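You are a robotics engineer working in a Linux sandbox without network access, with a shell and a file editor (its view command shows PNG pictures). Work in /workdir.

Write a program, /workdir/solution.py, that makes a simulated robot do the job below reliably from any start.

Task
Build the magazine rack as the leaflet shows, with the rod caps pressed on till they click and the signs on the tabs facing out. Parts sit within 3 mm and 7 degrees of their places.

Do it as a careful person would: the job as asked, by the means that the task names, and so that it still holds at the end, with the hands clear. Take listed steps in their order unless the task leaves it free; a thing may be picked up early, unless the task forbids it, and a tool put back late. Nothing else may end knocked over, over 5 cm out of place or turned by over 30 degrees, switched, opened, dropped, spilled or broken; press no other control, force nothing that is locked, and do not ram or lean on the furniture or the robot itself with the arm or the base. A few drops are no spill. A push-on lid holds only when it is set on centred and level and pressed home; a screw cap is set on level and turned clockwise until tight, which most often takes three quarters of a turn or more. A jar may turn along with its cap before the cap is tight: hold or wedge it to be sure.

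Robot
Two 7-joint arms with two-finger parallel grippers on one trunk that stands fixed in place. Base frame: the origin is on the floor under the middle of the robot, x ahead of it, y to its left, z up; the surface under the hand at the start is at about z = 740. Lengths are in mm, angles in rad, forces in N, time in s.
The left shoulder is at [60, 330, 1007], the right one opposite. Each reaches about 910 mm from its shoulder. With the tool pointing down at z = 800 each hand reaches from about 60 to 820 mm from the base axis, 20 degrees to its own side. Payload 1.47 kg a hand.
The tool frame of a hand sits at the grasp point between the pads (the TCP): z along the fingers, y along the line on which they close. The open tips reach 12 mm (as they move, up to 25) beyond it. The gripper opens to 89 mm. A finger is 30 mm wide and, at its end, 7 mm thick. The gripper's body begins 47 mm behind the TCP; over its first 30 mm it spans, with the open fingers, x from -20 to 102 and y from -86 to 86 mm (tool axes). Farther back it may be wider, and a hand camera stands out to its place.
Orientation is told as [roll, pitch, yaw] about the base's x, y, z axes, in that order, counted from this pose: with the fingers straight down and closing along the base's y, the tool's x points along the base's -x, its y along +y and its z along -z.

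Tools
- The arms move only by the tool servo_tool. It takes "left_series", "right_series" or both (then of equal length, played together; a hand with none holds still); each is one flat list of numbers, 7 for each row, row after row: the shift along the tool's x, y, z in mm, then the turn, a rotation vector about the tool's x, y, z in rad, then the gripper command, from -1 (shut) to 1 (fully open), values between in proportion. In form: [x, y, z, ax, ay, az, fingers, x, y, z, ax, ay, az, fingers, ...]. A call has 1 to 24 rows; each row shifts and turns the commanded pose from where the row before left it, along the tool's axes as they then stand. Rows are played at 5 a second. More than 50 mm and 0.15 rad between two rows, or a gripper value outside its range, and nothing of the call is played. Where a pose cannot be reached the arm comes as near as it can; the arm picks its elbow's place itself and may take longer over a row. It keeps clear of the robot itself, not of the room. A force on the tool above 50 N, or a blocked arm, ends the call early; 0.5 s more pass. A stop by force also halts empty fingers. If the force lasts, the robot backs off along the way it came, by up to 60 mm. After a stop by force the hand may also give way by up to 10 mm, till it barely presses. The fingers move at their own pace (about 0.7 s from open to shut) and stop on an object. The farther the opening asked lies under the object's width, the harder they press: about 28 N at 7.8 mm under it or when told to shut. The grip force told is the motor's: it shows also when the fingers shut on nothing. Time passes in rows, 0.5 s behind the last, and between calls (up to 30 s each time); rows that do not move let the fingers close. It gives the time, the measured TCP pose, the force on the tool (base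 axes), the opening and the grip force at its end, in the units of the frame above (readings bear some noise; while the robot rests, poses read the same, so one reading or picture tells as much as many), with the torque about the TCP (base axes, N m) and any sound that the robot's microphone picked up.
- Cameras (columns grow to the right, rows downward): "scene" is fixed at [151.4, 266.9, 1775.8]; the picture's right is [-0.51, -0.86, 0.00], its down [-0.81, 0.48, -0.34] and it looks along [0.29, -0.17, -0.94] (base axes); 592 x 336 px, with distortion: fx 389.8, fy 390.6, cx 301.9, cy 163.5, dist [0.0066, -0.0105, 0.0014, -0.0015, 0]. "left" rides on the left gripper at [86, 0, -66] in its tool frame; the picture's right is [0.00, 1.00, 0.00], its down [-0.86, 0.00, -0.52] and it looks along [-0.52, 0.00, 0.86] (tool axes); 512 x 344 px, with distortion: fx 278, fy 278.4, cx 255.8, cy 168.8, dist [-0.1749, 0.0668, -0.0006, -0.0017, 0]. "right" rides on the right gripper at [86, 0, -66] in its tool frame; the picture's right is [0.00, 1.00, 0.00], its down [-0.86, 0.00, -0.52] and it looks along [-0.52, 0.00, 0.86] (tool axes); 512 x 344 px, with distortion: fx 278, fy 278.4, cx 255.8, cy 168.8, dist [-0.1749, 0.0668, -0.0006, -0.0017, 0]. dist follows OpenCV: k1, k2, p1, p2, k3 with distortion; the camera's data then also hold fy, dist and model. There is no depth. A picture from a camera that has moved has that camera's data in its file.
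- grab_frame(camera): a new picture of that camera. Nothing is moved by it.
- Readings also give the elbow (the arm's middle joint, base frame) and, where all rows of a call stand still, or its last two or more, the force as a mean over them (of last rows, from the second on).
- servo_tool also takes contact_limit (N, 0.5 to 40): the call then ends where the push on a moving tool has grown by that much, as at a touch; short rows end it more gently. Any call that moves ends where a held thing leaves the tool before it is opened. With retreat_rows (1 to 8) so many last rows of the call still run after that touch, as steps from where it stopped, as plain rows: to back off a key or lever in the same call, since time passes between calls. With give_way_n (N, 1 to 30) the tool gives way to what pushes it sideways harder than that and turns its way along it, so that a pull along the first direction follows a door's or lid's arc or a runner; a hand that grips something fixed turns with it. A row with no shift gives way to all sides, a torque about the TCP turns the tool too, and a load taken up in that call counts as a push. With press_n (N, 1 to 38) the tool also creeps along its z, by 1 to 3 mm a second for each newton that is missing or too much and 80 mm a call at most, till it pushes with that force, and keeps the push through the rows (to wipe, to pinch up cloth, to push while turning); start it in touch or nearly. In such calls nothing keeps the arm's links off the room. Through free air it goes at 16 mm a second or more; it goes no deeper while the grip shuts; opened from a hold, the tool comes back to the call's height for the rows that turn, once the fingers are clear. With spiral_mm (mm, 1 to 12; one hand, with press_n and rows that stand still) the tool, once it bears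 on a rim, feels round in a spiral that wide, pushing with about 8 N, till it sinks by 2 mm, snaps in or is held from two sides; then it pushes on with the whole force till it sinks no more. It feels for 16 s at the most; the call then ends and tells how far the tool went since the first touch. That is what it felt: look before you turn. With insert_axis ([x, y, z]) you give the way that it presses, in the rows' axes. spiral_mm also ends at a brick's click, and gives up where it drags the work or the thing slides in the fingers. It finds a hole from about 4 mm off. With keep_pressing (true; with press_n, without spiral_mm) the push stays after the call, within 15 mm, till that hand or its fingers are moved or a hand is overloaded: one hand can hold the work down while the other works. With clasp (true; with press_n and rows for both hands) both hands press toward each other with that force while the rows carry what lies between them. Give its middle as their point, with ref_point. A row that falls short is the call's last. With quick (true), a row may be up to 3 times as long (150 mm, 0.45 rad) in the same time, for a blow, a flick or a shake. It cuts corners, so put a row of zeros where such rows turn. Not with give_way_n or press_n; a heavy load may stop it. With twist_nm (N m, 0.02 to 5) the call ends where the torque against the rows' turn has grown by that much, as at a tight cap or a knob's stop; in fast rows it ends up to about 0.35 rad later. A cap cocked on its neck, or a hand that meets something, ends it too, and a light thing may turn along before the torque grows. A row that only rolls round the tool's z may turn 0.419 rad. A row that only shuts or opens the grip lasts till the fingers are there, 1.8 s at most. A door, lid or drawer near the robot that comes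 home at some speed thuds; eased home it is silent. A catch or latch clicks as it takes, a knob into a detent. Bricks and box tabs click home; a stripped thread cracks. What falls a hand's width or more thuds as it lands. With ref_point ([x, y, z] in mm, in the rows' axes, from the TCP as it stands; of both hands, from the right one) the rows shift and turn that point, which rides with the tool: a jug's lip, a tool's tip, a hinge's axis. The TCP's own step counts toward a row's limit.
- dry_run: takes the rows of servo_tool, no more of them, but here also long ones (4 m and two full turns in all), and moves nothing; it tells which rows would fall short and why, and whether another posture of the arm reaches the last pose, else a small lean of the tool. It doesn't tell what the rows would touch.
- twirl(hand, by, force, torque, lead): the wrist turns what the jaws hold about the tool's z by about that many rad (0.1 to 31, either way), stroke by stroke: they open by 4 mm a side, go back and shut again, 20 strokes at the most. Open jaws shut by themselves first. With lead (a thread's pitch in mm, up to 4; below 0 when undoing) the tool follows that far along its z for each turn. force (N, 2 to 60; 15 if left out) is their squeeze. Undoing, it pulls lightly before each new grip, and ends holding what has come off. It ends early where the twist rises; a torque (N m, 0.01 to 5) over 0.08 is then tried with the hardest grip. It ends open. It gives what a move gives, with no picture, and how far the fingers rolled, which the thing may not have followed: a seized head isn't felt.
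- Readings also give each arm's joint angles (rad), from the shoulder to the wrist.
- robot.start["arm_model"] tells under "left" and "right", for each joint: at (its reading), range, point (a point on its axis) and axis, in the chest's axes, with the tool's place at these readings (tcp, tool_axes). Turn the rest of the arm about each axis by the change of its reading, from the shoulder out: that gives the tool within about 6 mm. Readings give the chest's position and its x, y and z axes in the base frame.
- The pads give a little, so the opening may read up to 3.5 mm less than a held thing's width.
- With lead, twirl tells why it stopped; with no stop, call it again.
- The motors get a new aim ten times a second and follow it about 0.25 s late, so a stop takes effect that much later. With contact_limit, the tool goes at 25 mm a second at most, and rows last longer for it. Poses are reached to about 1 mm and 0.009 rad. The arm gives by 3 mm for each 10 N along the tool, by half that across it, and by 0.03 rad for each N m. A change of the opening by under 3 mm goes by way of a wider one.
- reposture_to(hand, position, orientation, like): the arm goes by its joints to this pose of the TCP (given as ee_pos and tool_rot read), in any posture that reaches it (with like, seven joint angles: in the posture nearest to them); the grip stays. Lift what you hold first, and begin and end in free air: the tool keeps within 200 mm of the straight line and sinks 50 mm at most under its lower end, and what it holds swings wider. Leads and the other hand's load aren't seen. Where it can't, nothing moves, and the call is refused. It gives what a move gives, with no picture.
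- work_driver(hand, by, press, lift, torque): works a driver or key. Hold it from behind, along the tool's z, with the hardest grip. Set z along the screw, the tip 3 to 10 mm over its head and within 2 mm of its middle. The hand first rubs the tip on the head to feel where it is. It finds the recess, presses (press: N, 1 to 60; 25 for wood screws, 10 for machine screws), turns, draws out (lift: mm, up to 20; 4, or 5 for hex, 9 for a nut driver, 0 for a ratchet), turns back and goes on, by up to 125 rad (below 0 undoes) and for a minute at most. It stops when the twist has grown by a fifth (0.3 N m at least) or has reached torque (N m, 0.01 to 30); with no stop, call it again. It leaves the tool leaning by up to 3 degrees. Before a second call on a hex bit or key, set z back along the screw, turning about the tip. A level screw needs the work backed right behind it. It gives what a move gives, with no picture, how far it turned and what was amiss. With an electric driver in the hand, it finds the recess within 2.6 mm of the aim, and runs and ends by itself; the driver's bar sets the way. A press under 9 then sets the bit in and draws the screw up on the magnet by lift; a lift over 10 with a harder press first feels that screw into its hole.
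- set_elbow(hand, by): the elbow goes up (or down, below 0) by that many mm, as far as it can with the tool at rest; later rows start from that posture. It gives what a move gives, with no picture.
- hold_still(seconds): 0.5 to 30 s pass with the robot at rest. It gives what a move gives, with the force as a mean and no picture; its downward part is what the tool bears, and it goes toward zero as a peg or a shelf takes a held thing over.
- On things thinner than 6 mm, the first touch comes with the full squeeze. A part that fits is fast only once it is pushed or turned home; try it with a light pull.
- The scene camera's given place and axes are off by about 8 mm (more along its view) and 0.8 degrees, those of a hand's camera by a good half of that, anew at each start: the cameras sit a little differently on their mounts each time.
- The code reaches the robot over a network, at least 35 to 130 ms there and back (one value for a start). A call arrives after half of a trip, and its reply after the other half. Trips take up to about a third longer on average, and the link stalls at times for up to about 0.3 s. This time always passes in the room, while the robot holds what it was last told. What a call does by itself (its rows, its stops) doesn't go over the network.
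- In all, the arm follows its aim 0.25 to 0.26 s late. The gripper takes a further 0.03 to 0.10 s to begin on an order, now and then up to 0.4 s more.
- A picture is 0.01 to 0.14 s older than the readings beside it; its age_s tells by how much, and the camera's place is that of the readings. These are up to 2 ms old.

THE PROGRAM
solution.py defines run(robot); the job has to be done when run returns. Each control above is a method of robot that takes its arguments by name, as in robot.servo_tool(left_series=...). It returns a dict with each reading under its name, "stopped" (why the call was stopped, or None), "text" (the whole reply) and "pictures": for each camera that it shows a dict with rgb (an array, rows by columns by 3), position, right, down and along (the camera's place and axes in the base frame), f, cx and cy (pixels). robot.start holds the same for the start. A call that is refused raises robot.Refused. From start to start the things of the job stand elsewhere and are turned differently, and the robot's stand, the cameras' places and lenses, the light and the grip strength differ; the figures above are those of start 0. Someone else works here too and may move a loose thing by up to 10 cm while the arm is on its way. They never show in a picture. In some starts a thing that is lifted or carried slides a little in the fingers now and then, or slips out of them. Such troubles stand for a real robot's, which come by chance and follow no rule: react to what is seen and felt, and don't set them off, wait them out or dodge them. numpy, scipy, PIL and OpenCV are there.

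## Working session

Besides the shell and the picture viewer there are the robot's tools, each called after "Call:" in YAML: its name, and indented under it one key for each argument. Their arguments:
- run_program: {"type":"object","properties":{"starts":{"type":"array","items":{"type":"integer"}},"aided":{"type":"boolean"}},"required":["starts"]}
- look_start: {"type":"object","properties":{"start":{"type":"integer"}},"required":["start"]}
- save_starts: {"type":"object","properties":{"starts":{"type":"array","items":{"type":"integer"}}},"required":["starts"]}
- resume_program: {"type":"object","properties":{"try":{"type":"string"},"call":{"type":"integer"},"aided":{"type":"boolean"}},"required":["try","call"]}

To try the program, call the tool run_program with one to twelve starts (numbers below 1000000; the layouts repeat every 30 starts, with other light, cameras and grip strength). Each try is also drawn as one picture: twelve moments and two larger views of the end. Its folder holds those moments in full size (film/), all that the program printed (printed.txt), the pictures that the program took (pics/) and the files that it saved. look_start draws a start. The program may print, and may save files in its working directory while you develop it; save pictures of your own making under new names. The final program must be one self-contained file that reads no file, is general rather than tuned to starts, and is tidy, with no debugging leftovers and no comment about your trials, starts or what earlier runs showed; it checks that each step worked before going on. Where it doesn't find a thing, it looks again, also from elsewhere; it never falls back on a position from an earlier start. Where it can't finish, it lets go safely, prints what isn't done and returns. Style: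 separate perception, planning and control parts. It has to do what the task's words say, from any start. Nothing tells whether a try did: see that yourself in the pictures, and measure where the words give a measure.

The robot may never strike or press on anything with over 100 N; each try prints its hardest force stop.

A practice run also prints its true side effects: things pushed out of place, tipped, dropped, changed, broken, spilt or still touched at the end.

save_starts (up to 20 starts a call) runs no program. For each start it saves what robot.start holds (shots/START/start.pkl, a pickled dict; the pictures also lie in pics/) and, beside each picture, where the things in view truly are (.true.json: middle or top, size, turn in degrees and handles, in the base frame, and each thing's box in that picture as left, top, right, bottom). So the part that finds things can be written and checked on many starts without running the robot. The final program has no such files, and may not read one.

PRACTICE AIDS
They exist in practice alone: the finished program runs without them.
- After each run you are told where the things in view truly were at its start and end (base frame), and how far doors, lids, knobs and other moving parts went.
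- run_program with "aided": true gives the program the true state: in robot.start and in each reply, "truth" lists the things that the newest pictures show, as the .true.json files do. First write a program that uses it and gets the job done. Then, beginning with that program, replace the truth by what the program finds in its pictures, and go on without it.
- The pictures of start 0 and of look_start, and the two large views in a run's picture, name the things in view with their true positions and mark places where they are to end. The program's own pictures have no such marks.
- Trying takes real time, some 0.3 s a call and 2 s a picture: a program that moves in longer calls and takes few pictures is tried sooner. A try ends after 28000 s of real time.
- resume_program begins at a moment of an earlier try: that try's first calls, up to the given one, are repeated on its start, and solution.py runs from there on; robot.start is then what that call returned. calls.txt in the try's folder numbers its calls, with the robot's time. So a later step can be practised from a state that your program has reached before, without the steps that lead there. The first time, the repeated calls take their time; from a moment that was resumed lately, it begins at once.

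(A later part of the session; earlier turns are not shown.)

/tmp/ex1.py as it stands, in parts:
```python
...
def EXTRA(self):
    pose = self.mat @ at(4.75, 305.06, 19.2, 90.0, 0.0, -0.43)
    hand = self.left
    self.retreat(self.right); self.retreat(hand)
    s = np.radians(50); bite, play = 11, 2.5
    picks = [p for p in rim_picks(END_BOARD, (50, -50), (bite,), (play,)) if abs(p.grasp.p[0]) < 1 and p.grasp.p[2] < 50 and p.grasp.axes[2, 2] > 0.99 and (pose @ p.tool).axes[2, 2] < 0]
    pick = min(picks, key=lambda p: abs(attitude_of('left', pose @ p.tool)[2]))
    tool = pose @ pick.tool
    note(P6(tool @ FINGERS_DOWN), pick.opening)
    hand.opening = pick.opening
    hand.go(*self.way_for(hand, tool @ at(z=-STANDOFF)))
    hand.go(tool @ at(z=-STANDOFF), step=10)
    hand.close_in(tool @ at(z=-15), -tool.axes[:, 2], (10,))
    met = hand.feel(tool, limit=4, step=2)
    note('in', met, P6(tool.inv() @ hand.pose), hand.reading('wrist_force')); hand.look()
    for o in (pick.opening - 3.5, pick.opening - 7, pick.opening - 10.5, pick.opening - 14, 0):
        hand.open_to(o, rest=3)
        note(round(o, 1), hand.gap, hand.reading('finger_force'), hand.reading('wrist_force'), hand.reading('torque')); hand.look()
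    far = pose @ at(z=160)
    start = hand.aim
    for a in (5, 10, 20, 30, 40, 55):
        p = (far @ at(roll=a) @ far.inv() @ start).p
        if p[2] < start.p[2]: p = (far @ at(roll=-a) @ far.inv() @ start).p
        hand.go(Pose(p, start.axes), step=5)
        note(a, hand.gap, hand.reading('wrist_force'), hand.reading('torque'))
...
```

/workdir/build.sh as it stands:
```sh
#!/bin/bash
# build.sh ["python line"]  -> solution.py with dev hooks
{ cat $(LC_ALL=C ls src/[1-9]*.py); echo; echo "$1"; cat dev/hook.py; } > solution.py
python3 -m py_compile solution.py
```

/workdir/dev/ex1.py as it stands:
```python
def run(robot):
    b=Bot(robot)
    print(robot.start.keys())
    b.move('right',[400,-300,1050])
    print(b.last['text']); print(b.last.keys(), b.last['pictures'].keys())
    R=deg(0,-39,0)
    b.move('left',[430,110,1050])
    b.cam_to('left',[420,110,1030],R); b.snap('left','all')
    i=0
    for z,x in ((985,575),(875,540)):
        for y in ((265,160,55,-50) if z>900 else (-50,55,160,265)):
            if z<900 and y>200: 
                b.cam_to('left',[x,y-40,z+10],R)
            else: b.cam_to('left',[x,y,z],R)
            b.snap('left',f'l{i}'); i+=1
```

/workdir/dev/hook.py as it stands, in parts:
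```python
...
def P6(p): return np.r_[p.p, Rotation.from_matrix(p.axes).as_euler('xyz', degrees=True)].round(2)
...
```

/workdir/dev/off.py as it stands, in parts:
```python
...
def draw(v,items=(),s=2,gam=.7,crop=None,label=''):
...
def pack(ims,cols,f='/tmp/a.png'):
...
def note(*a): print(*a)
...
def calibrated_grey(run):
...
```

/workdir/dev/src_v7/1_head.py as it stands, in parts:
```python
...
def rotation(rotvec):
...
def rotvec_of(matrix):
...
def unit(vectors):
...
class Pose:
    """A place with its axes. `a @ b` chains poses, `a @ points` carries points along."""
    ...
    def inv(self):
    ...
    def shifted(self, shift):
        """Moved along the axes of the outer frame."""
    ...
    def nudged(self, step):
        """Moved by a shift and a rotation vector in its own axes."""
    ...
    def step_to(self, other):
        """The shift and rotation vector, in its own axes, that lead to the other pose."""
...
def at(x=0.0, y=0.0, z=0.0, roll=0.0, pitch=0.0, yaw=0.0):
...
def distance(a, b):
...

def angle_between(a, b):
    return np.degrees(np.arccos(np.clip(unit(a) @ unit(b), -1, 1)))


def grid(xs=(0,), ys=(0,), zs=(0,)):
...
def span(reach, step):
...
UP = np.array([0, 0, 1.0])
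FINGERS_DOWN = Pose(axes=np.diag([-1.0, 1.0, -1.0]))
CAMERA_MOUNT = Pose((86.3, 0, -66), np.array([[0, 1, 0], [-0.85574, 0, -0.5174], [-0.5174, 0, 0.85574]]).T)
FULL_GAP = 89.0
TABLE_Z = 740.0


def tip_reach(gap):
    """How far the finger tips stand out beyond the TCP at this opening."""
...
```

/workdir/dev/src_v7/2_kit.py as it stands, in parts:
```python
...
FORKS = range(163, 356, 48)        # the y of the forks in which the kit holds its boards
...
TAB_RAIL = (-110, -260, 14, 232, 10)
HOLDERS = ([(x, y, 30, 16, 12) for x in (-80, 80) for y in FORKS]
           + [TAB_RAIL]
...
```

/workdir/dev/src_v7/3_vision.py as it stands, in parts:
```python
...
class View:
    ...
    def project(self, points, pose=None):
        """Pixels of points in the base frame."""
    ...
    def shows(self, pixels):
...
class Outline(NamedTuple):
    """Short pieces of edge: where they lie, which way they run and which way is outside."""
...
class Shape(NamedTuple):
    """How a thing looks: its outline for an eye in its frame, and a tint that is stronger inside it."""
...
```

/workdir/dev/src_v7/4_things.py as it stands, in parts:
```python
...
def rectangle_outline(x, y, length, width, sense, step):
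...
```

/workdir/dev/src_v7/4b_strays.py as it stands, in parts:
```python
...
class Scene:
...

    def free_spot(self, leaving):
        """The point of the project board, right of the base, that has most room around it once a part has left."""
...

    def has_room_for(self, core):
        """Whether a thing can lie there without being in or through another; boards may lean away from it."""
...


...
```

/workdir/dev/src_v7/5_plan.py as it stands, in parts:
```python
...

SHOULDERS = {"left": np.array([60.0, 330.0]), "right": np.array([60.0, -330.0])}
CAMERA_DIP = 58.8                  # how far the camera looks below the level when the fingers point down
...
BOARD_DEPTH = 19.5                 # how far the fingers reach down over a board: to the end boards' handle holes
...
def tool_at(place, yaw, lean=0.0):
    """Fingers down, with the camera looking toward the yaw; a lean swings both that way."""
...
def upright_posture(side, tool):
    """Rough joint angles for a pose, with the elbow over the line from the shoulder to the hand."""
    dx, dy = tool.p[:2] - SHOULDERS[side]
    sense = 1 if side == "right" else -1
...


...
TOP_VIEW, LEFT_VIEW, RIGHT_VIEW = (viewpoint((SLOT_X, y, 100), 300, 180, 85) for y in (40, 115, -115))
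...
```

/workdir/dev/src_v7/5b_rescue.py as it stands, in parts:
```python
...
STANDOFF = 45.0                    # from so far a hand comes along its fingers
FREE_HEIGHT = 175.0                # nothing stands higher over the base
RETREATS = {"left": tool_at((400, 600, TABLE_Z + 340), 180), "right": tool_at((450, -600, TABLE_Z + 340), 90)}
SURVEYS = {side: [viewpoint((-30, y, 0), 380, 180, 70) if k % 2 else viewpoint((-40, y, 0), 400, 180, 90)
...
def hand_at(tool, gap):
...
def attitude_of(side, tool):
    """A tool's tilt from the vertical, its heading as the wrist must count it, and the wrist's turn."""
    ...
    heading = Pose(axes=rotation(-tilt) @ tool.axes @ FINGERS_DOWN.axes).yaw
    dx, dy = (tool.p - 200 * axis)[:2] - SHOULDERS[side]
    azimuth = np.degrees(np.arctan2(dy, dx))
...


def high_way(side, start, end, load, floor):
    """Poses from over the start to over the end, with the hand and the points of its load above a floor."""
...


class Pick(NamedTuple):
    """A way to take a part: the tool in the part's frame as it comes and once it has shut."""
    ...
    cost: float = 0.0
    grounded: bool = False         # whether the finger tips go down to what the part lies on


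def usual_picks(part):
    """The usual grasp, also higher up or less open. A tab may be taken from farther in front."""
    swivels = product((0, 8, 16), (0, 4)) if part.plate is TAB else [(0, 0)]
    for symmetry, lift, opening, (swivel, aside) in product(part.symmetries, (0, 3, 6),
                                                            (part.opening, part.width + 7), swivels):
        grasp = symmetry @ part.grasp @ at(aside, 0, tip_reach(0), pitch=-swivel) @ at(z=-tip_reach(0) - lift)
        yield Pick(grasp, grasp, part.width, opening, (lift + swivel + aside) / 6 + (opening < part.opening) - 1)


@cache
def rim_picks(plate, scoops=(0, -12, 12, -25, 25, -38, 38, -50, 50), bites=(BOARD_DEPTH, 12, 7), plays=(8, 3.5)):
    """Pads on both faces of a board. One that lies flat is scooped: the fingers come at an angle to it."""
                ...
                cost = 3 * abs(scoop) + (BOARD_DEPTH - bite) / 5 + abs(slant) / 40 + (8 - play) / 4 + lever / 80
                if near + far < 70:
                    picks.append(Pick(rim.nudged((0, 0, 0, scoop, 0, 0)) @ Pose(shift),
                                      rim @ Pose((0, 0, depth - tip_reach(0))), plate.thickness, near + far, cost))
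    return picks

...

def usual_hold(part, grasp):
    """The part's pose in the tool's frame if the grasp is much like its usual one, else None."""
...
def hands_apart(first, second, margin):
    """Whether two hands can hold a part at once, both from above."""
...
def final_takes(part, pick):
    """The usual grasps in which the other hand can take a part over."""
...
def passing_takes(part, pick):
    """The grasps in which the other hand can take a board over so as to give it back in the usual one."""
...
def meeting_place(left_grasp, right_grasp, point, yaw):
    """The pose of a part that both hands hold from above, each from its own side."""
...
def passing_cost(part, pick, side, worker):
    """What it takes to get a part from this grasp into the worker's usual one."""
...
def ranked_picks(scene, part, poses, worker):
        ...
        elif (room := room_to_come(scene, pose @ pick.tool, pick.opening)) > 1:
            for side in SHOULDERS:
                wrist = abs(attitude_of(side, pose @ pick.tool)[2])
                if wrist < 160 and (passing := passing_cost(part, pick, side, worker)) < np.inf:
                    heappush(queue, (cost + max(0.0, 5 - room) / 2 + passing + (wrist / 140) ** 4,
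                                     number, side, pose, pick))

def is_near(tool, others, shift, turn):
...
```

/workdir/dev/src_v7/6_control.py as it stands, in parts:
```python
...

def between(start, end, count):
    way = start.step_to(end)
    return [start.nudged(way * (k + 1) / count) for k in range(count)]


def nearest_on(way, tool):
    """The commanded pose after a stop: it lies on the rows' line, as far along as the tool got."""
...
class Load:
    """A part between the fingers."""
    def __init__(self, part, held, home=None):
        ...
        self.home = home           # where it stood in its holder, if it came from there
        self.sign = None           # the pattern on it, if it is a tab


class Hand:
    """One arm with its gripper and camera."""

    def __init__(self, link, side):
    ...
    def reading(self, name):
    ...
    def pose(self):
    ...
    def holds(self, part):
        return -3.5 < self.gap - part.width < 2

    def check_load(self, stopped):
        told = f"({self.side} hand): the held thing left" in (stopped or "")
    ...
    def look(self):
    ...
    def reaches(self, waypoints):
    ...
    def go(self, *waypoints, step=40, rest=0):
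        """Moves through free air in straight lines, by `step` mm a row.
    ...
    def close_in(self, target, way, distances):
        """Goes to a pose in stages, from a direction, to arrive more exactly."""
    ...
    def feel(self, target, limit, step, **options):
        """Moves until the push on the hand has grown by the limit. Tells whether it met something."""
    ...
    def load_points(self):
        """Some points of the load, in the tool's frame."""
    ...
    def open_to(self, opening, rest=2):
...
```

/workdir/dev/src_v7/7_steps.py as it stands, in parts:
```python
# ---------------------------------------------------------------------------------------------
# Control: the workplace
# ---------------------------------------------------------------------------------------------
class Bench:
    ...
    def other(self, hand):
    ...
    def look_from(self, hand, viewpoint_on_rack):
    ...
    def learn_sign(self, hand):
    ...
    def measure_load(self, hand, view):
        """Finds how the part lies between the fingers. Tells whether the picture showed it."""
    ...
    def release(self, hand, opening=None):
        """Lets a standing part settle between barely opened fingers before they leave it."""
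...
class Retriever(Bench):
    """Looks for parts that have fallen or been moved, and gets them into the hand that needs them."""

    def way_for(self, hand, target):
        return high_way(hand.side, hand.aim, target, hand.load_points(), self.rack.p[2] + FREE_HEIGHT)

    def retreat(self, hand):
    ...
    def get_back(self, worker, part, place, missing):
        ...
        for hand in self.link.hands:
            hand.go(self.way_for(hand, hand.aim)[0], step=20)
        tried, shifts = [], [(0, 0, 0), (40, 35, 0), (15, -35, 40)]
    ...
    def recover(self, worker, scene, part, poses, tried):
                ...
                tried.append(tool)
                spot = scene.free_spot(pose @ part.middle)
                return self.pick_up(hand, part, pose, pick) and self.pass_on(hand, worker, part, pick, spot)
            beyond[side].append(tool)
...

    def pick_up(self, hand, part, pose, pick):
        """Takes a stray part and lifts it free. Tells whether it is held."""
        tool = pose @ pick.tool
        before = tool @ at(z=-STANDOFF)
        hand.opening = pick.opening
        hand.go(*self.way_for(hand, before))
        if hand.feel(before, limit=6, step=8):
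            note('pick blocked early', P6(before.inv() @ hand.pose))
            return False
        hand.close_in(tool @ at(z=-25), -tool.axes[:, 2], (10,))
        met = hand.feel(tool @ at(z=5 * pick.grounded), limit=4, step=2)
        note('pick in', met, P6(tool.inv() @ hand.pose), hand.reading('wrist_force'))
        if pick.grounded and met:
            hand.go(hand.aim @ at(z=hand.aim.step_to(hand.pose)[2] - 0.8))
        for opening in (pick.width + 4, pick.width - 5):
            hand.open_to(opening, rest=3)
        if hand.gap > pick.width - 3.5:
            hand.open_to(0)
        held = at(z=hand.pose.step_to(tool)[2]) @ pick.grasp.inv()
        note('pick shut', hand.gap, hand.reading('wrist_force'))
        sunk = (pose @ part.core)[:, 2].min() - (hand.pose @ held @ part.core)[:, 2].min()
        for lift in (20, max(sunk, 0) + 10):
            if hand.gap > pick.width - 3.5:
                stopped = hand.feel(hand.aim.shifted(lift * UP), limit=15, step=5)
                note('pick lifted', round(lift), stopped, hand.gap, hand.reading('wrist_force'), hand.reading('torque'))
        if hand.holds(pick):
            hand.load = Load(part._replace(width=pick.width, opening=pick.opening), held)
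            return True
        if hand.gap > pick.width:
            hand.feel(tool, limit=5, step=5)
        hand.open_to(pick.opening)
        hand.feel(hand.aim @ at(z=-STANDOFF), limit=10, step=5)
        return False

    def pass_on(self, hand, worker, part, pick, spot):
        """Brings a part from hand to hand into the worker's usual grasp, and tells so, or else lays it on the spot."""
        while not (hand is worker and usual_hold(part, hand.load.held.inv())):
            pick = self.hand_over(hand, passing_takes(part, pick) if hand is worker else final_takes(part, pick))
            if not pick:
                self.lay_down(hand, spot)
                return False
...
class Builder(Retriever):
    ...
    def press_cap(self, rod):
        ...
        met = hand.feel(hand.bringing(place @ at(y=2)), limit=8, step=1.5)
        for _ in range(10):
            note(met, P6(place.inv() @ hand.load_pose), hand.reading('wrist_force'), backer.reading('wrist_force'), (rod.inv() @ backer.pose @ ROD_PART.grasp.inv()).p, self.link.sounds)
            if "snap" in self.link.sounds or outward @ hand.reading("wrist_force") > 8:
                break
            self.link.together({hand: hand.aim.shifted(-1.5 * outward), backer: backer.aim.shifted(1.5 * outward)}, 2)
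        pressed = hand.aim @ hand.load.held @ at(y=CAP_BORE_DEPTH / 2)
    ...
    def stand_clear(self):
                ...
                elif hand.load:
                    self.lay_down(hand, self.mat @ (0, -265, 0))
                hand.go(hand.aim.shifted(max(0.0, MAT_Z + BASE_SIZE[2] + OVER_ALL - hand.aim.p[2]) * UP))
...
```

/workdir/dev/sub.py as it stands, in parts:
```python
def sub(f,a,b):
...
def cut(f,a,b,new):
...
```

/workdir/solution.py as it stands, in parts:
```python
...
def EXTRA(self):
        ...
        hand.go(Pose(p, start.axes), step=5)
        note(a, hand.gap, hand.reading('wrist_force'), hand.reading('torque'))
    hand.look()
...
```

```bash
cd /workdir && cat > /tmp/t1.py <<'EOF'
exec(open('dev/off.py').read())
log,V,rack,mat=calibrated_grey('036_start41')
ks=[k for k in sorted(V) if 140<k<176]
def boxshape(x,y,l,w,h):
    ps=[rectangle_outline(x,y,l+4,w,1,(2,2))]
    o=ps[0]; top=Outline(o.points+(0,0,h),o.along,o.outward)
    return Shape(lambda e: top)
ims=[]
for k in ks:
    v=V[k]
    for f in ((-80,211),(80,211)):
        p=v.project(mat@np.array([[f[0],f[1],8.]]))
        if v.shows(p)[0] and 40<p[0,0]<470 and 30<p[0,1]<310 and len(ims)<8:
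            ims.append(draw(v,[(boxshape(f[0],f[1],26,16,16),mat)],s=6,gam=.5,crop=12,label=k))
pack(ims,4)
import sys; sys.path.insert(0,'dev'); from kin import Kin
st=log[0][2]
for h in ('left','right'):
    K=Kin(st,h); p,R,P,A=K.fk(K.q0)
    print(h,P[1],np.linalg.norm(P[3]-P[1]),np.linalg.norm(P[5]-P[3]),R.T@(P[5]-p),K.rng.round(2).tolist())
EOF
python3 /tmp/t1.py
```

```text
left [  60.   330.  1007.1] 297.65864677512735 351.22018734691204 [  57.29   49.97 -246.84] [[-3.05, 3.05], [-2.02, 2.06], [-3.05, 3.05], [-0.05, 3.16], [-3.05, 3.05], [-1.66, 3.11], [-3.05, 3.05]]
right [  60.  -330.  1007.1] 297.65523680929914 351.16031951232765 [  66.63  -36.59 -246.82] [[-3.05, 3.05], [-2.02, 2.06], [-3.05, 3.05], [-0.05, 3.16], [-3.05, 3.05], [-1.66, 3.11], [-3.05, 3.05]]
```

View /tmp/a.png

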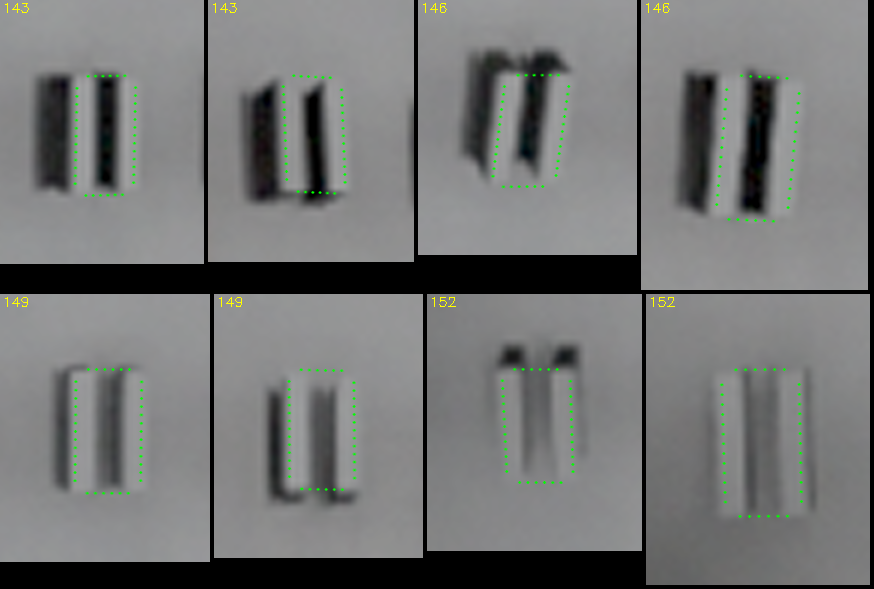

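```bash
cd /workdir && python3 - <<'EOF'
s=open('/tmp/ex1.py').read()
s=s.replace("for o in (pick.opening - 3.5, pick.opening - 7, pick.opening - 10.5, pick.opening - 14, 0):","for o in (13,):")
s=s.replace("for a in (5, 10, 20, 30, 40, 55):","for a in (5, 10, 20, 30, 40, 50):\n        hand.opening = {5: 10, 10: 7, 20: 4}.get(a, 0)")
s=s.rstrip()+"""
    hand.open_to(10, rest=2)
    hand.go(hand.aim @ at(z=18), step=20)
    note('deeper', hand.gap, hand.reading('wrist_force'))
    hand.open_to(0)
    hand.go(hand.aim.shifted(20 * UP), step=10)
    note('deeper', hand.gap, hand.reading('wrist_force'))
"""
open('/tmp/ex2.py','w').write(s)
EOF
./build.sh "$(cat /tmp/ex2.py)"
```

```text
(no output)
```

Call:
resume_program:
  try: "035_start29"
  call: 374

```text
start 29: the program ran to its end; ended at 585 s after 22 calls; force stops 0; side effects: rack end1 is still touched; picture: runs/039_start29/film.png
truly, at the start (base frame, mm): end board middle [465.0, 517.0, 829.0], turned -90.0 degrees; divider middle [465.0, 565.0, 811.0], turned -90.0 degrees; divider middle [465.0, 469.0, 811.0], turned -90.0 degrees; divider middle [465.0, 373.0, 811.0], turned -90.0 degrees; end board middle [465.0, 421.0, 829.0], turned -90.0 degrees; tie rod middle [515.0, -55.0, 767.0], turned 0.0 degrees; tie rod middle [585.0, -55.0, 767.0], turned 0.0 degrees; season tab middle [355.0, -81.0, 769.0], turned -90.0 degrees; season tab middle [355.0, 45.0, 769.0], turned -90.0 degrees; season tab middle [355.0, -144.0, 769.0], turned -90.0 degrees; season tab middle [355.0, -18.0, 769.0], turned -90.0 degrees; rod cap middle [440.0, -9.0, 760.0], turned -90.0 degrees; rod cap middle [440.0, -89.0, 760.0], turned -90.0 degrees; rack base middle [465.0, 210.0, 759.0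], turned -90.0 degrees; rack project board middle [465.0, 210.0, 754.0], turned -90.0 degrees
truly, at the end (base frame, mm): end board middle [469.0, 381.0, 908.0], turned 90.0 degrees; divider middle [476.0, 168.0, 821.0], turned -90.0 degrees; divider middle [477.0, 210.0, 821.0], turned -90.0 degrees; divider middle [477.0, 252.0, 821.0], turned -90.0 degrees; end board middle [476.0, 126.0, 839.0], turned -90.0 degrees; tie rod middle [515.0, -55.0, 767.0], turned 0.0 degrees; tie rod middle [585.0, -55.0, 767.0], turned 0.0 degrees; season tab middle [355.0, -81.0, 769.0], turned -90.0 degrees; season tab middle [355.0, 45.0, 769.0], turned -90.0 degrees; season tab middle [355.0, -144.0, 769.0], turned -90.0 degrees; season tab middle [355.0, -18.0, 769.0], turned -90.0 degrees; rod cap middle [440.0, -9.0, 760.0], turned -90.0 degrees; rod cap middle [440.0, -89.0, 760.0], turned -90.0 degrees; rack base middle [465.0, 210.0, 759.0], turned -90.0 degrees; rack project board middle [465.0, 210.0, 754.0], turned -90.0 degrees; rack leaflet middle [817.0, 266.0, 873.0], turned -78.0 degrees
The rack is built.
```

```bash
cd /workdir && d=$(ls -d runs/* | tail -1); cat $d/notes.txt; tail -7 $d/trace.txt | cut -c1-130
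```

```text
[374] ===== extra
[375] [469.15 517.69 784.19  40.01   0.02 179.66] 26.094133395328193
[380] in False [ 0.55 -0.25  0.43 -0.09  0.08  0.05] [0.2, -0.9, -0.4]
[382] 13 14.7 5.0 [0.3, 3.0, 2.7] [-0.08, -0.01, 0.05]
[384] 5 9.1 [1.0, 0.0, -0.7] [-0.02, -0.02, -0.04]
[385] 10 7.7 [-0.4, -0.3, 0.2] [-0.12, 0.0, -0.03]
[386] 20 6.8 [0.8, -1.8, -1.6] [-0.07, 0.04, 0.02]
[387] 30 6.6 [0.4, -1.4, -0.2] [-0.04, 0.02, 0.04]
[388] 40 6.1 [-0.2, -0.2, -1.1] [-0.01, 0.05, 0.05]
[389] 50 6.1 [-0.1, 1.0, -0.6] [0.01, -0.08, 0.01]
[392] deeper 10.1 [-0.3, 0.1, -0.6]
[394] deeper 6.1 [0.3, 0.0, -1.8]
390 grab_ {'camera': 'left'}
391 servo  t579.8 l n2 [469.8, 447.2, 902.7] [ 39.9   0.  179.6] F[0.6, 1.1, -0.6] T[0.01, 0.0, -0.01] g10.1 e1213
392 servo  t580.6 l n1 [469.2, 435.2, 889.0] [ 40.   -0.1 179.6] F[-0.3, 0.1, -0.6] T[0.0, -0.01, 0.04] g10.1 e1210
393 servo  t581.8 l n2 [469.3, 434.9, 888.8] [ 39.8  -0.1 179.6] F[-0.1, -0.1, 0.2] T[0.05, -0.01, -0.01] g6.1 e1215
394 servo  t582.8 l n2 [469.2, 436.0, 908.8] [ 39.8   0.  179.6] F[0.3, 0.0, -1.8] T[0.05, 0.01, -0.02] g6.1 e1218
395 servo  t584.0 l n2 [470.1, 435.9, 974.3] [ 39.8  -0.1 179.6] F[-0.1, 0.8, -2.0] T[0.1, 0.02, 0.0] g6.1 e1235
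396 servo  t584.8 r n1 [446.4, -601.2, 1081.1] [-0.2  0.  89.9] F[0.4, 0.4, 0.4] T[0.01, 0.02, 0.02] g88.9 e1301
```

```bash
cd /workdir && python3 - <<'EOF'
s=open('/tmp/ex2.py').read()
s=s.replace("for o in (13,):","for o in (18,):")
s=s.replace("{5: 10, 10: 7, 20: 4}.get(a, 0)","(6 + 8 * np.sin(np.radians(50 - a))) / np.cos(np.radians(50 - a)) - 1")
s=s.replace("""    hand.open_to(10, rest=2)
    hand.go(hand.aim @ at(z=18), step=20)
    note('deeper', hand.gap, hand.reading('wrist_force'))
""","")
s=s.replace("note(a, hand.gap,","note(a, round(hand.opening, 1), hand.gap, hand.reading('finger_force'),")
open('/tmp/ex3.py','w').write(s)
EOF
./build.sh "$(cat /tmp/ex3.py)"
```

```text
(no output)
```

Call:
resume_program:
  try: "035_start29"
  call: 374

```text
start 29: the program ran to its end; ended at 583 s after 20 calls; force stops 0; side effects: none; picture: runs/040_start29/film.png
truly, at the start (base frame, mm): end board middle [465.0, 517.0, 829.0], turned -90.0 degrees; divider middle [465.0, 565.0, 811.0], turned -90.0 degrees; divider middle [465.0, 469.0, 811.0], turned -90.0 degrees; divider middle [465.0, 373.0, 811.0], turned -90.0 degrees; end board middle [465.0, 421.0, 829.0], turned -90.0 degrees; tie rod middle [515.0, -55.0, 767.0], turned 0.0 degrees; tie rod middle [585.0, -55.0, 767.0], turned 0.0 degrees; season tab middle [355.0, -81.0, 769.0], turned -90.0 degrees; season tab middle [355.0, 45.0, 769.0], turned -90.0 degrees; season tab middle [355.0, -144.0, 769.0], turned -90.0 degrees; season tab middle [355.0, -18.0, 769.0], turned -90.0 degrees; rod cap middle [440.0, -9.0, 760.0], turned -90.0 degrees; rod cap middle [440.0, -89.0, 760.0], turned -90.0 degrees; rack base middle [465.0, 210.0, 759.0], turned -90.0 degrees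; rack project board middle [465.0, 210.0, 754.0], turned -90.0 degrees
truly, at the end (base frame, mm): end board middle [469.0, 427.0, 768.0], turned -132.0 degrees; divider middle [476.0, 168.0, 821.0], turned -90.0 degrees; divider middle [477.0, 210.0, 821.0], turned -90.0 degrees; divider middle [477.0, 252.0, 821.0], turned -90.0 degrees; end board middle [476.0, 126.0, 839.0], turned -90.0 degrees; tie rod middle [515.0, -55.0, 767.0], turned 0.0 degrees; tie rod middle [585.0, -55.0, 767.0], turned 0.0 degrees; season tab middle [355.0, -81.0, 769.0], turned -90.0 degrees; season tab middle [355.0, 45.0, 769.0], turned -90.0 degrees; season tab middle [355.0, -144.0, 769.0], turned -90.0 degrees; season tab middle [355.0, -18.0, 769.0], turned -90.0 degrees; rod cap middle [440.0, -9.0, 760.0], turned -90.0 degrees; rod cap middle [440.0, -89.0, 760.0], turned -90.0 degrees; rack base middle [465.0, 210.0, 759.0], turned -90.0 degrees; rack project board middle [465.0, 210.0, 754.0], turned -90.0 degrees; rack leaflet middle [817.0, 266.0, 873.0], turned -78.0 degrees
The rack is built.
```

```bash
cd /workdir && d=$(ls -d runs/* | tail -1); cat $d/notes.txt; tail -2 $d/trace.txt | cut -c1-130
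```

```text
[374] ===== extra
[375] [469.15 517.69 784.19  40.01   0.02 179.66] 26.094133395328193
[380] in False [ 0.45 -0.36 -0.06 -0.09  0.03 -0.07] [-0.1, -0.5, 0.0]
[382] 18 17.7 0.3 [-0.1, 0.2, -0.4] [0.02, 0.02, 0.0]
[384] 5 15.5 15.0 0.2 [-0.3, -0.4, -0.7] [0.04, -0.03, -0.02]
[385] 10 13.5 13.9 0.1 [-0.8, 0.0, 0.1] [0.04, 0.01, 0.0]
[386] 20 10.5 10.8 0.1 [-0.1, -0.5, -0.7] [-0.01, -0.02, -0.01]
[387] 30 8.3 7.9 0.1 [-0.2, -0.2, -0.6] [0.05, -0.04, 0.0]
[388] 40 6.5 7.9 0.0 [-0.1, -0.6, -0.5] [-0.01, -0.02, 0.02]
[389] 50 5.0 3.8 0.0 [-0.7, -0.3, 0.1] [0.0, 0.04, 0.02]
[392] deeper 0.3 [-0.5, -0.8, -0.8]
393 servo  t582.0 l n2 [468.7, 448.1, 973.8] [ 39.9   0.  179.8] F[0.6, 0.9, -0.3] T[0.01, -0.01, 0.01] g0.3 e1230
394 servo  t582.9 r n1 [446.7, -600.9, 1081.4] [ 0.   0.  89.6] F[0.3, 0.1, -0.1] T[-0.02, 0.0, -0.02] g88.9 e1301
```

```bash
cd /workdir && for r in 36 39 43; do echo "## $r"; sed -n '/===== near rod/,/===== green/p' runs/036_start$r/notes.txt | grep "leans\|=====\|  rod " | sed 's/^\[[0-9]*\] *//; s/leans //' | tr '\n' ' ' | sed 's/===== /\n/g' | cut -c1-520; echo; done
```

```text
## 36

near rod [8.5, 8.6, -0.1, 11.2, 10.5] [8.7, 8.7, 0.0, 3.2, 10.6] [8.8, 8.8, 0.1, 3.1, 0.2] [8.7, -0.1, 0.0, 2.9, 0.2] [-0.0, -0.2, -0.1, 2.8, 0.0] 
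far rod [8.7, -0.1, -0.0, 11.4, 10.4] [8.5, -0.2, -0.2, -0.8, 10.4] [8.7, -0.0, -0.0, -0.6, 0.1] [-0.2, -0.3, -0.3, -0.8, -0.3] 
near cap [-0.3, -0.3, -0.1, -0.6, -0.1] 
far cap [-0.1, -0.2, -0.1, 6.4, 0.0] [-0.2, -0.3, -0.2, 4.4, -0.1] [0.2, 0.2, 0.4, 4.5, 0.3] [-0.1, -0.3, -0.2, 3.9, -0.2] [-0.1, -0.1, -0.0, 3.8, 0.0] [-0.1, -0.1, -0.0, 3.4, -0.1] [-0.1, -0.2, 0.0, 3.6, -0.1] [-0.0, -0.1, 0.1, 3.7, -0.1] [0.0, -0.1, 0.1, 5.2, 0.0] [-0.0, -0.1, 0.0, 3.5, -0.1] 
setting the boards straight [-0.2, -0.1, 0.1, 3.2, -0.2] rod -1 [ 0.48 -1.81 -0.18] 1.0 [-0.62 -1.77  0.05] 0.96 rod 1 [0.03 2.65 0.09] 0.96 [-0.33  1.97 -0.24] 1.0 [0.1, 0.0, 0.1, -0.0, 0.1] [-0.1, -0.0, 0.1, 0.2, -0.0] rod -1 [-0.45 -1.93  0.15] 1.0 [ 0.15 -1.85 -0.26] 1.0 rod 1 [-0.47 -0.17 -0.13] 1.0 [ 0.39 -0.19 -0.04] 1.0 
green tab 

## 39

near rod [0.2, -0.0, 0.0, 11.1, 10.6] [0.2, 0.1, 0.1, 4.6, 10.7] [-0.2, -0.4, -0.4, 3.8, -0.5] [0.0, -0.1, -0.1, 4.2, -0.2] [-0.0, -0.2, -0.1, 4.1, -0.3] [0.0, -0.1, -0.1, 4.3, -0.3] [-0.2, -0.3, -0.3, 3.8, -0.4] [0.0, -0.0, -0.1, 4.1, -0.3] [-0.0, -0.1, -0.1, 4.0, -0.2] [-0.0, -0.1, -0.1, 4.1, -0.4] 
far rod [0.0, -0.1, 8.7, 11.4, -0.3] [-0.0, -0.1, -0.1, -0.1, -0.3] 
near cap [-0.1, -0.3, -0.3, -0.7, -0.5] 
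far cap [0.1, 0.0, 0.0, 0.7, -0.1] 
setting the boards straight [-0.1, -0.1, -0.1, 0.5, -0.4] rod -1 [ 0.49 -0.82 -0.18] 1.0 [-0.86 -1.01  0.16] 0.96 rod 1 [1.43 1.25 0.54] 0.85 [-0.01  0.04 -0.15] 1.0 [0.3, 0.1, 0.1, 0.2, -0.1] [-0.4, -0.5, -0.5, -0.2, -0.4] rod -1 [ 0.16 -1.52 -0.04] 1.0 [-0.76 -1.12  0.05] 1.0 rod 1 [-0.64 -0.35 -0.18] 0.88 [-0.37 -0.25 -0.3 ] 1.0 
green tab 

## 43

near rod [0.1, 0.3, -0.0, 10.8, -0.1] [0.3, 0.3, 0.1, -0.5, 0.1] 
far rod [0.2, 0.1, 0.0, 10.9, -0.0] [0.3, 0.2, 0.1, 3.2, -0.1] [0.3, 0.2, 0.1, 3.5, -0.0] [0.3, 0.2, 0.1, 3.4, 0.0] [0.2, 0.1, -0.0, 3.1, -0.2] [0.2, 0.2, 0.1, 3.5, 0.1] [0.4, 0.3, 0.2, 3.3, 0.2] [0.3, 0.2, -0.0, 2.8, 0.1] [0.3, 0.3, 0.1, 3.1, 0.1] [0.2, 0.1, 0.0, 3.4, 0.1] 
near cap [0.5, 0.4, 0.3, 1.9, -0.0] 
far cap [0.3, 0.2, 0.0, -0.5, -0.2] 
setting the boards straight [0.3, 0.2, 0.1, 0.2, -0.2] rod -1 [ 0.62 -0.04 -0.25] 1.0 [-0.97 -0.11  0.24] 0.96 rod 1 [1.34 0.41 0.51] 0.88 [-0.45 -0.46 -0.25] 1.0 
green tab 
```

```bash
cd /workdir && cat dev/sub.py && cat > /tmp/e1.py <<'EOF'
exec(open('dev/sub.py').read())
sub('2',"[(x, y, 30, 16, 12) for x in (-80, 80) for y in FORKS]","[(x, y, 30, 19, 16) for x in (-80, 80) for y in FORKS]")
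sub('5','''SHOULDERS = {"left": np.array([60.0, 330.0]), "right": np.array([60.0, -330.0])}''','''SHOULDERS = {"left": np.array([60.0, 330.0, 1007.0]), "right": np.array([60.0, -330.0, 1007.0])}''')
sub('5',"dx, dy = tool.p[:2] - SHOULDERS[side]","dx, dy, _ = tool.p - SHOULDERS[side]")
sub('5b',"dx, dy = (tool.p - 200 * axis)[:2] - SHOULDERS[side]","dx, dy, _ = tool.p - 200 * axis - SHOULDERS[side]")
cut('5b',"def high_way(","class Pick(",'''def within_reach(side, tool):
    """A pose, drawn level toward the shoulder if the arm is too short for it."""
    for _ in range(40):
        wrist = tool @ Pose((0, 0, -WRIST_BACK))
        x, y, z = wrist.inv() @ SHOULDERS[side]
        if np.hypot(np.hypot(x, y) - WRIST_ASIDE, z) < ARM_LENGTH:
            break
        tool = tool.shifted(5 * unit((SHOULDERS[side] - wrist.p) * (1, 1, 0)))
    return tool


def high_way(side, start, end, load, floor):
    """Poses up from the start and on to over the end, with the hand and the points of its load above a floor."""
    first, last = (np.r_[tool.p, *attitude_of(side, tool)[:2]] for tool in (start, end))
    way = []
    for values in np.linspace(first, last, 9):
        tool = Pose(values[:3], rotation(values[3:6])) @ tool_at((0, 0, 0), values[6])
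        hand = hand_at(tool, 40)
        lowest = np.r_[hand[:, 2] - hand[:, 3], (tool @ load)[:, 2]].min()
        way.append(tool.shifted(max(0.0, floor - lowest) * UP))
    rise = between(start, way[0], 1 + int(distance(start, way[0]) / 60))
    return [within_reach(side, tool) for tool in rise + way[1:-1]] + way[-1:]


def hoisting(part, pose, tool, held):
    """The tool's way up that turns a scooped board into line with the fingers while its foot stays put."""
    turn = rotvec_of((tool @ held).axes @ pose.axes.T)
    foot = pose @ part.core[(tool @ held @ part.core)[:, 2].argmin()]
    arm = tool @ (0, 0, tip_reach(0)) - foot
    return [tool.shifted(rotation(share * turn) @ arm - arm) for share in np.linspace(0.2, 1, 5)]


''')
sub('5b','''RETREATS = {''','''ARM_LENGTH = 635.0                 # from the shoulder to the wrist, which lies
WRIST_BACK, WRIST_ASIDE = 247.0, 76.0      # so far behind the TCP and beside the tool's axis
RETREATS = {''')
sub('5b','''    grounded: bool = False         # whether the finger tips go down to what the part lies on
''','''    grounded: bool = False         # whether the finger tips go down to what the part lies on

    def bite_at(self, gap):
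        """How far a scooped board reaches in between the fingers, by the gap at which it has wedged them."""
        scoop = np.radians(angle_between(self.tool.axes[:, 2], self.grasp.axes[:, 2]))
        return ((gap + PAD_GIVE) * np.cos(scoop) - self.width) / np.sin(scoop)

    @property
    def depth(self):
        return tip_reach(0) - distance(self.grasp, self.rim)
''' if False else '''    grounded: bool = False         # whether the finger tips go down to what the part lies on
    scoop: float = 0.0             # the angle (rad) at which the fingers come to a board,
    depth: float = 0.0             # and how far it is to reach in between them

    def depth_at(self, gap):
        """How far a scooped board does reach in, by the gap at which it has wedged the fingers."""
        return ((gap + PAD_GIVE) * np.cos(self.scoop) - self.width) / np.sin(self.scoop)
''')
sub('1','''FULL_GAP = 89.0
''','''FULL_GAP = 89.0
PAD_GIVE = 3.5                     # the gap may read so much less than a held thing's width
''')
sub('6',"return -3.5 < self.gap - part.width < 2","return -PAD_GIVE < self.gap - part.width < 2")
sub('5b',"bites=(BOARD_DEPTH, 12, 7), plays=(8, 3.5)","bites=(BOARD_DEPTH, 13.5, 8), plays=(8, 3)")
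sub('5b','''                if near + far < 70:
                    picks.append(Pick(rim.nudged((0, 0, 0, scoop, 0, 0)) @ Pose(shift),
                                      rim @ Pose((0, 0, depth - tip_reach(0))), plate.thickness, near + far, cost))
''','''                if near + far < 70 and (sine < 0.5 or depth > 9 and askew < 0.5):
                    picks.append(Pick(rim.nudged((0, 0, 0, scoop, 0, 0)) @ Pose(shift),
                                      rim @ Pose((0, 0, depth - tip_reach(0))), plate.thickness, near + far, cost,
                                      scoop=abs(scoop), depth=depth))
''')
cut('6',"def between(start","def nearest_on","")
sub('1','''def angle_between(''','''def between(start, end, count):
    way = start.step_to(end)
    return [start.nudged(way * (k + 1) / count) for k in range(count)]


def angle_between(''')
sub('7',"            hand.go(self.way_for(hand, hand.aim)[0], step=20)","            hand.go(*self.way_for(hand, hand.aim)[:-8], step=20)")
cut('7',"    def pick_up(self","# ---------------------------------------------------------------------------------------------\n# The job",'''    def pick_up(self, hand, part, pose, pick):
        """Takes a stray part and lifts it free. Tells whether it is held."""
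        tool = pose @ pick.tool
        before = tool @ at(z=-STANDOFF)
        hand.opening = pick.opening
        hand.go(*self.way_for(hand, before))
        if hand.feel(before, limit=6, step=8):
            note('pick blocked early', P6(before.inv() @ hand.pose))
            return False
        hand.close_in(tool @ at(z=-25), -tool.axes[:, 2], (10,))
        met = hand.feel(tool @ at(z=5 * pick.grounded), limit=4, step=2)
        note('pick in', met, P6(tool.inv() @ hand.pose), hand.reading('wrist_force'))
        if pick.grounded and met:
            hand.go(hand.aim @ at(z=hand.aim.step_to(hand.pose)[2] - 0.8))
        for opening in (pick.width + 4, pick.width - 5):
            hand.open_to(opening, rest=3)
        if hand.pinches(pick):
            hand.open_to(0)
        held = at(z=hand.pose.step_to(tool)[2]) @ pick.grasp.inv()
        note('pick shut', hand.gap, hand.reading('wrist_force'))
        if hand.pinches(pick) and pick.scoop > 0.3 and abs(pose.axes[2, 1]) > 0.7:
            held = self.hoist(hand, part, pose, pick)
        for lift in (30, 45, 45, 45):
            if hand.pinches(pick) and (lift == 30 or not hand.holds(pick)):
                stopped = hand.feel(within_reach(hand.side, hand.aim.shifted(lift * UP)), limit=15, step=5)
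                note('pick lifted', round(lift), stopped, hand.gap, hand.reading('wrist_force'), hand.reading('torque'))
        if hand.holds(pick):
            hand.load = Load(as_picked(part, pick), held)
            return True
        if hand.pinches(pick):
            hand.feel(tool, limit=5, step=5)
        hand.open_to(pick.opening)
        hand.feel(hand.aim @ at(z=-STANDOFF), limit=10, step=5)
        return False

    def hoist(self, hand, part, pose, pick):
        """Raises a scooped board on its foot and reaches down over it to the full depth. Gives how it is held."""
        depth = np.clip(pick.depth_at(hand.gap), 0, pick.depth)
        for tool in hoisting(part, pose, hand.aim, pick.grasp.inv()):
            if hand.feel(within_reach(hand.side, tool), limit=15, step=5):
                break
        note('hoisted', round(depth, 1), hand.gap, hand.reading('wrist_force'), hand.reading('torque'))
        if hand.holds(pick) and depth < BOARD_DEPTH - 4:
            hand.open_to(pick.width + 4)
            hand.go(hand.aim @ at(z=BOARD_DEPTH - depth), step=20)
            hand.open_to(0)
            depth = BOARD_DEPTH
        return at(z=pick.depth - depth) @ pick.grasp.inv()

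    def pass_on(self, hand, worker, part):
        """Brings a part from hand to hand into the worker's usual grasp, and tells so, or else lays it down."""
        for _ in range(6):
            if hand is worker and usual_hold(part, hand.load.held.inv()):
                load = self.fetched.get(part.name) or Load(part, None)
                load.held, hand.load = usual_hold(part, hand.load.held.inv()), load
                self.learn_sign(hand)
                return True
            pick = hand.load.pick
            meeting = self.plan_meeting(hand, passing_takes(part, pick) if hand is worker else final_takes(part, pick))
            if not meeting:
                break
            if self.hand_over(hand, part, *meeting):
                hand = self.other(hand)
        self.lay_down(hand)
        return False

    def plan_meeting(self, giver, takes):
        """The first of the takes for which both hands can meet, and the giver's way there."""
        taker, held = self.other(giver), giver.load.held
        point = (400, self.rack.p[1] - 200, self.rack.p[2] + 310)
        for take, yaw in product(takes, (0, -25, 25, -50, 50)):
            grasps = {giver.side: held.inv(), taker.side: take.grasp}
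            way = self.way_for(giver, meeting_place(grasps["left"], grasps["right"], point, yaw) @ held.inv())
            tool = way[-1] @ held @ take.grasp
            if wrist_allows(giver.side, way[-1]) and wrist_allows(taker.side, tool):
                if giver.reaches(way) and taker.reaches([*self.way_for(taker, tool @ at(z=-160)), tool]):
                    note('handover', giver.side, yaw, P6(take.grasp @ FINGERS_DOWN), P6(way[-1] @ FINGERS_DOWN), P6(tool @ FINGERS_DOWN))
                    return take, way
        return None

    def look_across(self, taker, tool):
        """Before it takes a board over, a hand looks from one side at how that lies in the other's fingers."""
        for turn in (90, -90):
            way = self.way_for(taker, tool @ at(z=-160, yaw=turn) @ at(x=110))
            if wrist_allows(taker.side, way[-1]) and taker.reaches(way):
                taker.go(*way, rest=2)
                self.measure_load(self.other(taker), taker.look())
                return

    def hand_over(self, giver, part, take, way):
        """Tells whether the other hand has taken the load over."""
        taker, load = self.other(giver), giver.load
        giver.go(*way, step=30, rest=2)
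        taker.opening = take.opening
        planned = giver.load_pose @ take.grasp
        if part.is_board:
            self.look_across(taker, planned)
        tool = giver.load_pose @ take.grasp
        if not (is_near(tool, [planned], 40, 0.2) and hands_apart(load.pick, take, 4)):
            note('turned too far')
            self.retreat(taker)
            return False
        taker.go(*self.way_for(taker, tool @ at(z=-160)), tool @ at(z=-80))
        taker.close_in(tool @ at(z=-32), -tool.axes[:, 2], (24, 12))
        met = taker.feel(tool, limit=4, step=3)
        taker.open_to(0, rest=4)
        note('taken', met, P6(tool.inv() @ taker.pose), taker.gap, taker.reading('wrist_force'), taker.reading('torque'))
        leaver, opening = taker, take.opening
        if taker.holds(take):
            taker.load = Load(as_picked(part, take), taker.pose.inv() @ tool @ take.grasp.inv())
            leaver, opening, giver.load = giver, load.part.width + 16, None
        leaver.open_to(opening, rest=4)
        leaver.go(leaver.aim @ at(z=-80), step=15)
        self.retreat(leaver)
        return leaver is giver

    def lay_down(self, hand):
        """Sets the load down on the free spot, with its top toward the robot as far as the wrist allows."""
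        upright = min((tool_at((0, 0, 0), yaw) for yaw in (180, 135, 225, 100, 260)),
                      key=lambda tool: round((tool @ hand.load.held).axes[0, 2], 1))
        points = upright @ hand.load_points()
        over = upright.shifted(self.spot + 8 * UP - (*points[:, :2].mean(0), points[:, 2].min()))
        hand.go(*(within_reach(hand.side, tool) for tool in self.way_for(hand, over)), step=30)
        if not hand.feel(over.shifted(25 * UP), limit=3, step=8):
            hand.feel(over.shifted(-10 * UP), limit=3, step=2)
        self.release(hand, hand.load.part.opening)


''')
sub('7','''                spot = scene.free_spot(pose @ part.middle)
                return self.pick_up(hand, part, pose, pick) and self.pass_on(hand, worker, part, pick, spot)''','''                self.spot = scene.free_spot(part, pose)
                return self.pick_up(hand, part, pose, pick) and self.pass_on(hand, worker, part)''')
sub('7',"self.lay_down(hand, self.mat @ (0, -265, 0))","self.lay_down(hand)")
sub('7','''    """Looks for parts that have fallen or been moved, and gets them into the hand that needs them."""
''','''    """Looks for parts that have fallen or been moved, and gets them into the hand that needs them."""

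    spot = None                    # where the part in hand can be set down
''')
cut('4b',"    def free_spot(","    def has_room_for",'''    def free_spot(self, part, pose):
        """Where a part can be set down: a board where it lay, a small one right of the base, where most room is."""
        if part.is_board:
            return self.mat @ (self.mat.inv() @ pose @ part.middle * (1, 1, 0))
        owner = self.owners[self.cores.query(pose @ part.middle)[1]]
        spots, around = grid(span(110, 10), span(80, 10) - 265, [5]), grid(span(30, 10), span(30, 10))
        room = KDTree(self.cores.data[self.owners != owner]).query(self.mat @ (spots[:, None] + around))[0]
        return self.mat @ (spots[room.min(1).argmax()] * (1, 1, 0))

''')
sub('5b','''def usual_hold(part, grasp):''','''def as_picked(part, pick):
    """The part as it is held after a pick. A board may have turned far between the pads."""
    return part._replace(grasp=pick.grasp, width=pick.width, opening=pick.opening, turns=span(45, 1.5))


def usual_hold(part, grasp):''')
sub('5b','''def within_reach(side, tool):''','''def wrist_allows(side, tool):
    return abs(attitude_of(side, tool)[2]) < 160


def within_reach(side, tool):''')
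sub('5b','''            for side in SHOULDERS:
                wrist = abs(attitude_of(side, pose @ pick.tool)[2])
                if wrist < 160 and (passing := passing_cost(part, pick, side, worker)) < np.inf:
                    heappush(queue, (cost + max(0.0, 5 - room) / 2 + passing + (wrist / 140) ** 4,
                                     number, side, pose, pick))''','''            for side in SHOULDERS:
                strain = (attitude_of(side, pose @ pick.tool)[2] / 140) ** 4
                extra = max(0.0, 5 - room) / 2 + strain + passing_cost(part, pick, side, worker)
                if wrist_allows(side, pose @ pick.tool) and extra < np.inf:
                    heappush(queue, (cost + extra, number, side, pose, pick))''')
sub('6','''        self.sign = None           # the pattern on it, if it is a tab
''','''        self.sign = None           # the pattern on it, if it is a tab

    @property
    def pick(self):
        return Pick(self.held.inv(), self.held.inv(), self.part.width, self.part.width + 16)
''')
sub('6','''    def check_load(self''','''    def pinches(self, part):
        """Whether it is between the fingers, squarely or not."""
        return self.gap > part.width - PAD_GIVE

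    def check_load(self''')
sub('7','''        for _ in range(10):
            leans = self.leans([self.look_from(self.left, TOP_VIEW)])
            if not leans or abs(leans[0][0]) < 2.8:
                break
''','''        before = np.inf
        for _ in range(10):
            leans = self.leans([self.look_from(self.left, TOP_VIEW)])
            worst = abs(leans[0][0]) if leans else 0
            if worst < 2.8 or before - 0.7 < worst < 5.5:
                break
            before = worst
''')
EOF
python3 /tmp/e1.py && ./build.sh "" && grep -n "3\.5" src/7_steps.py
```

```text
def sub(f,a,b):
    import glob
    f=glob.glob(f'/workdir/src/{f}_*.py')[0]
    s=open(f).read(); assert s.count(a)==1,(f,s.count(a),a); open(f,'w').write(s.replace(a,b))
def cut(f,a,b,new):
    import glob
    f=glob.glob(f'/workdir/src/{f}_*.py')[0]
    s=open(f).read(); i=s.index(a); j=s.index(b,i) if b else len(s); open(f,'w').write(s[:i]+new+s[j:])
149:        hand.open_to(hand.load.part.width + 3.5, rest=4)
420:        lift = -1 - plate.last_tilt / 3.5
654:            hand.open_to(plate.thickness + 3.5)
681:            if offsets[end] < 1.6 and abs(leans[0][0]) < 3.5:
```

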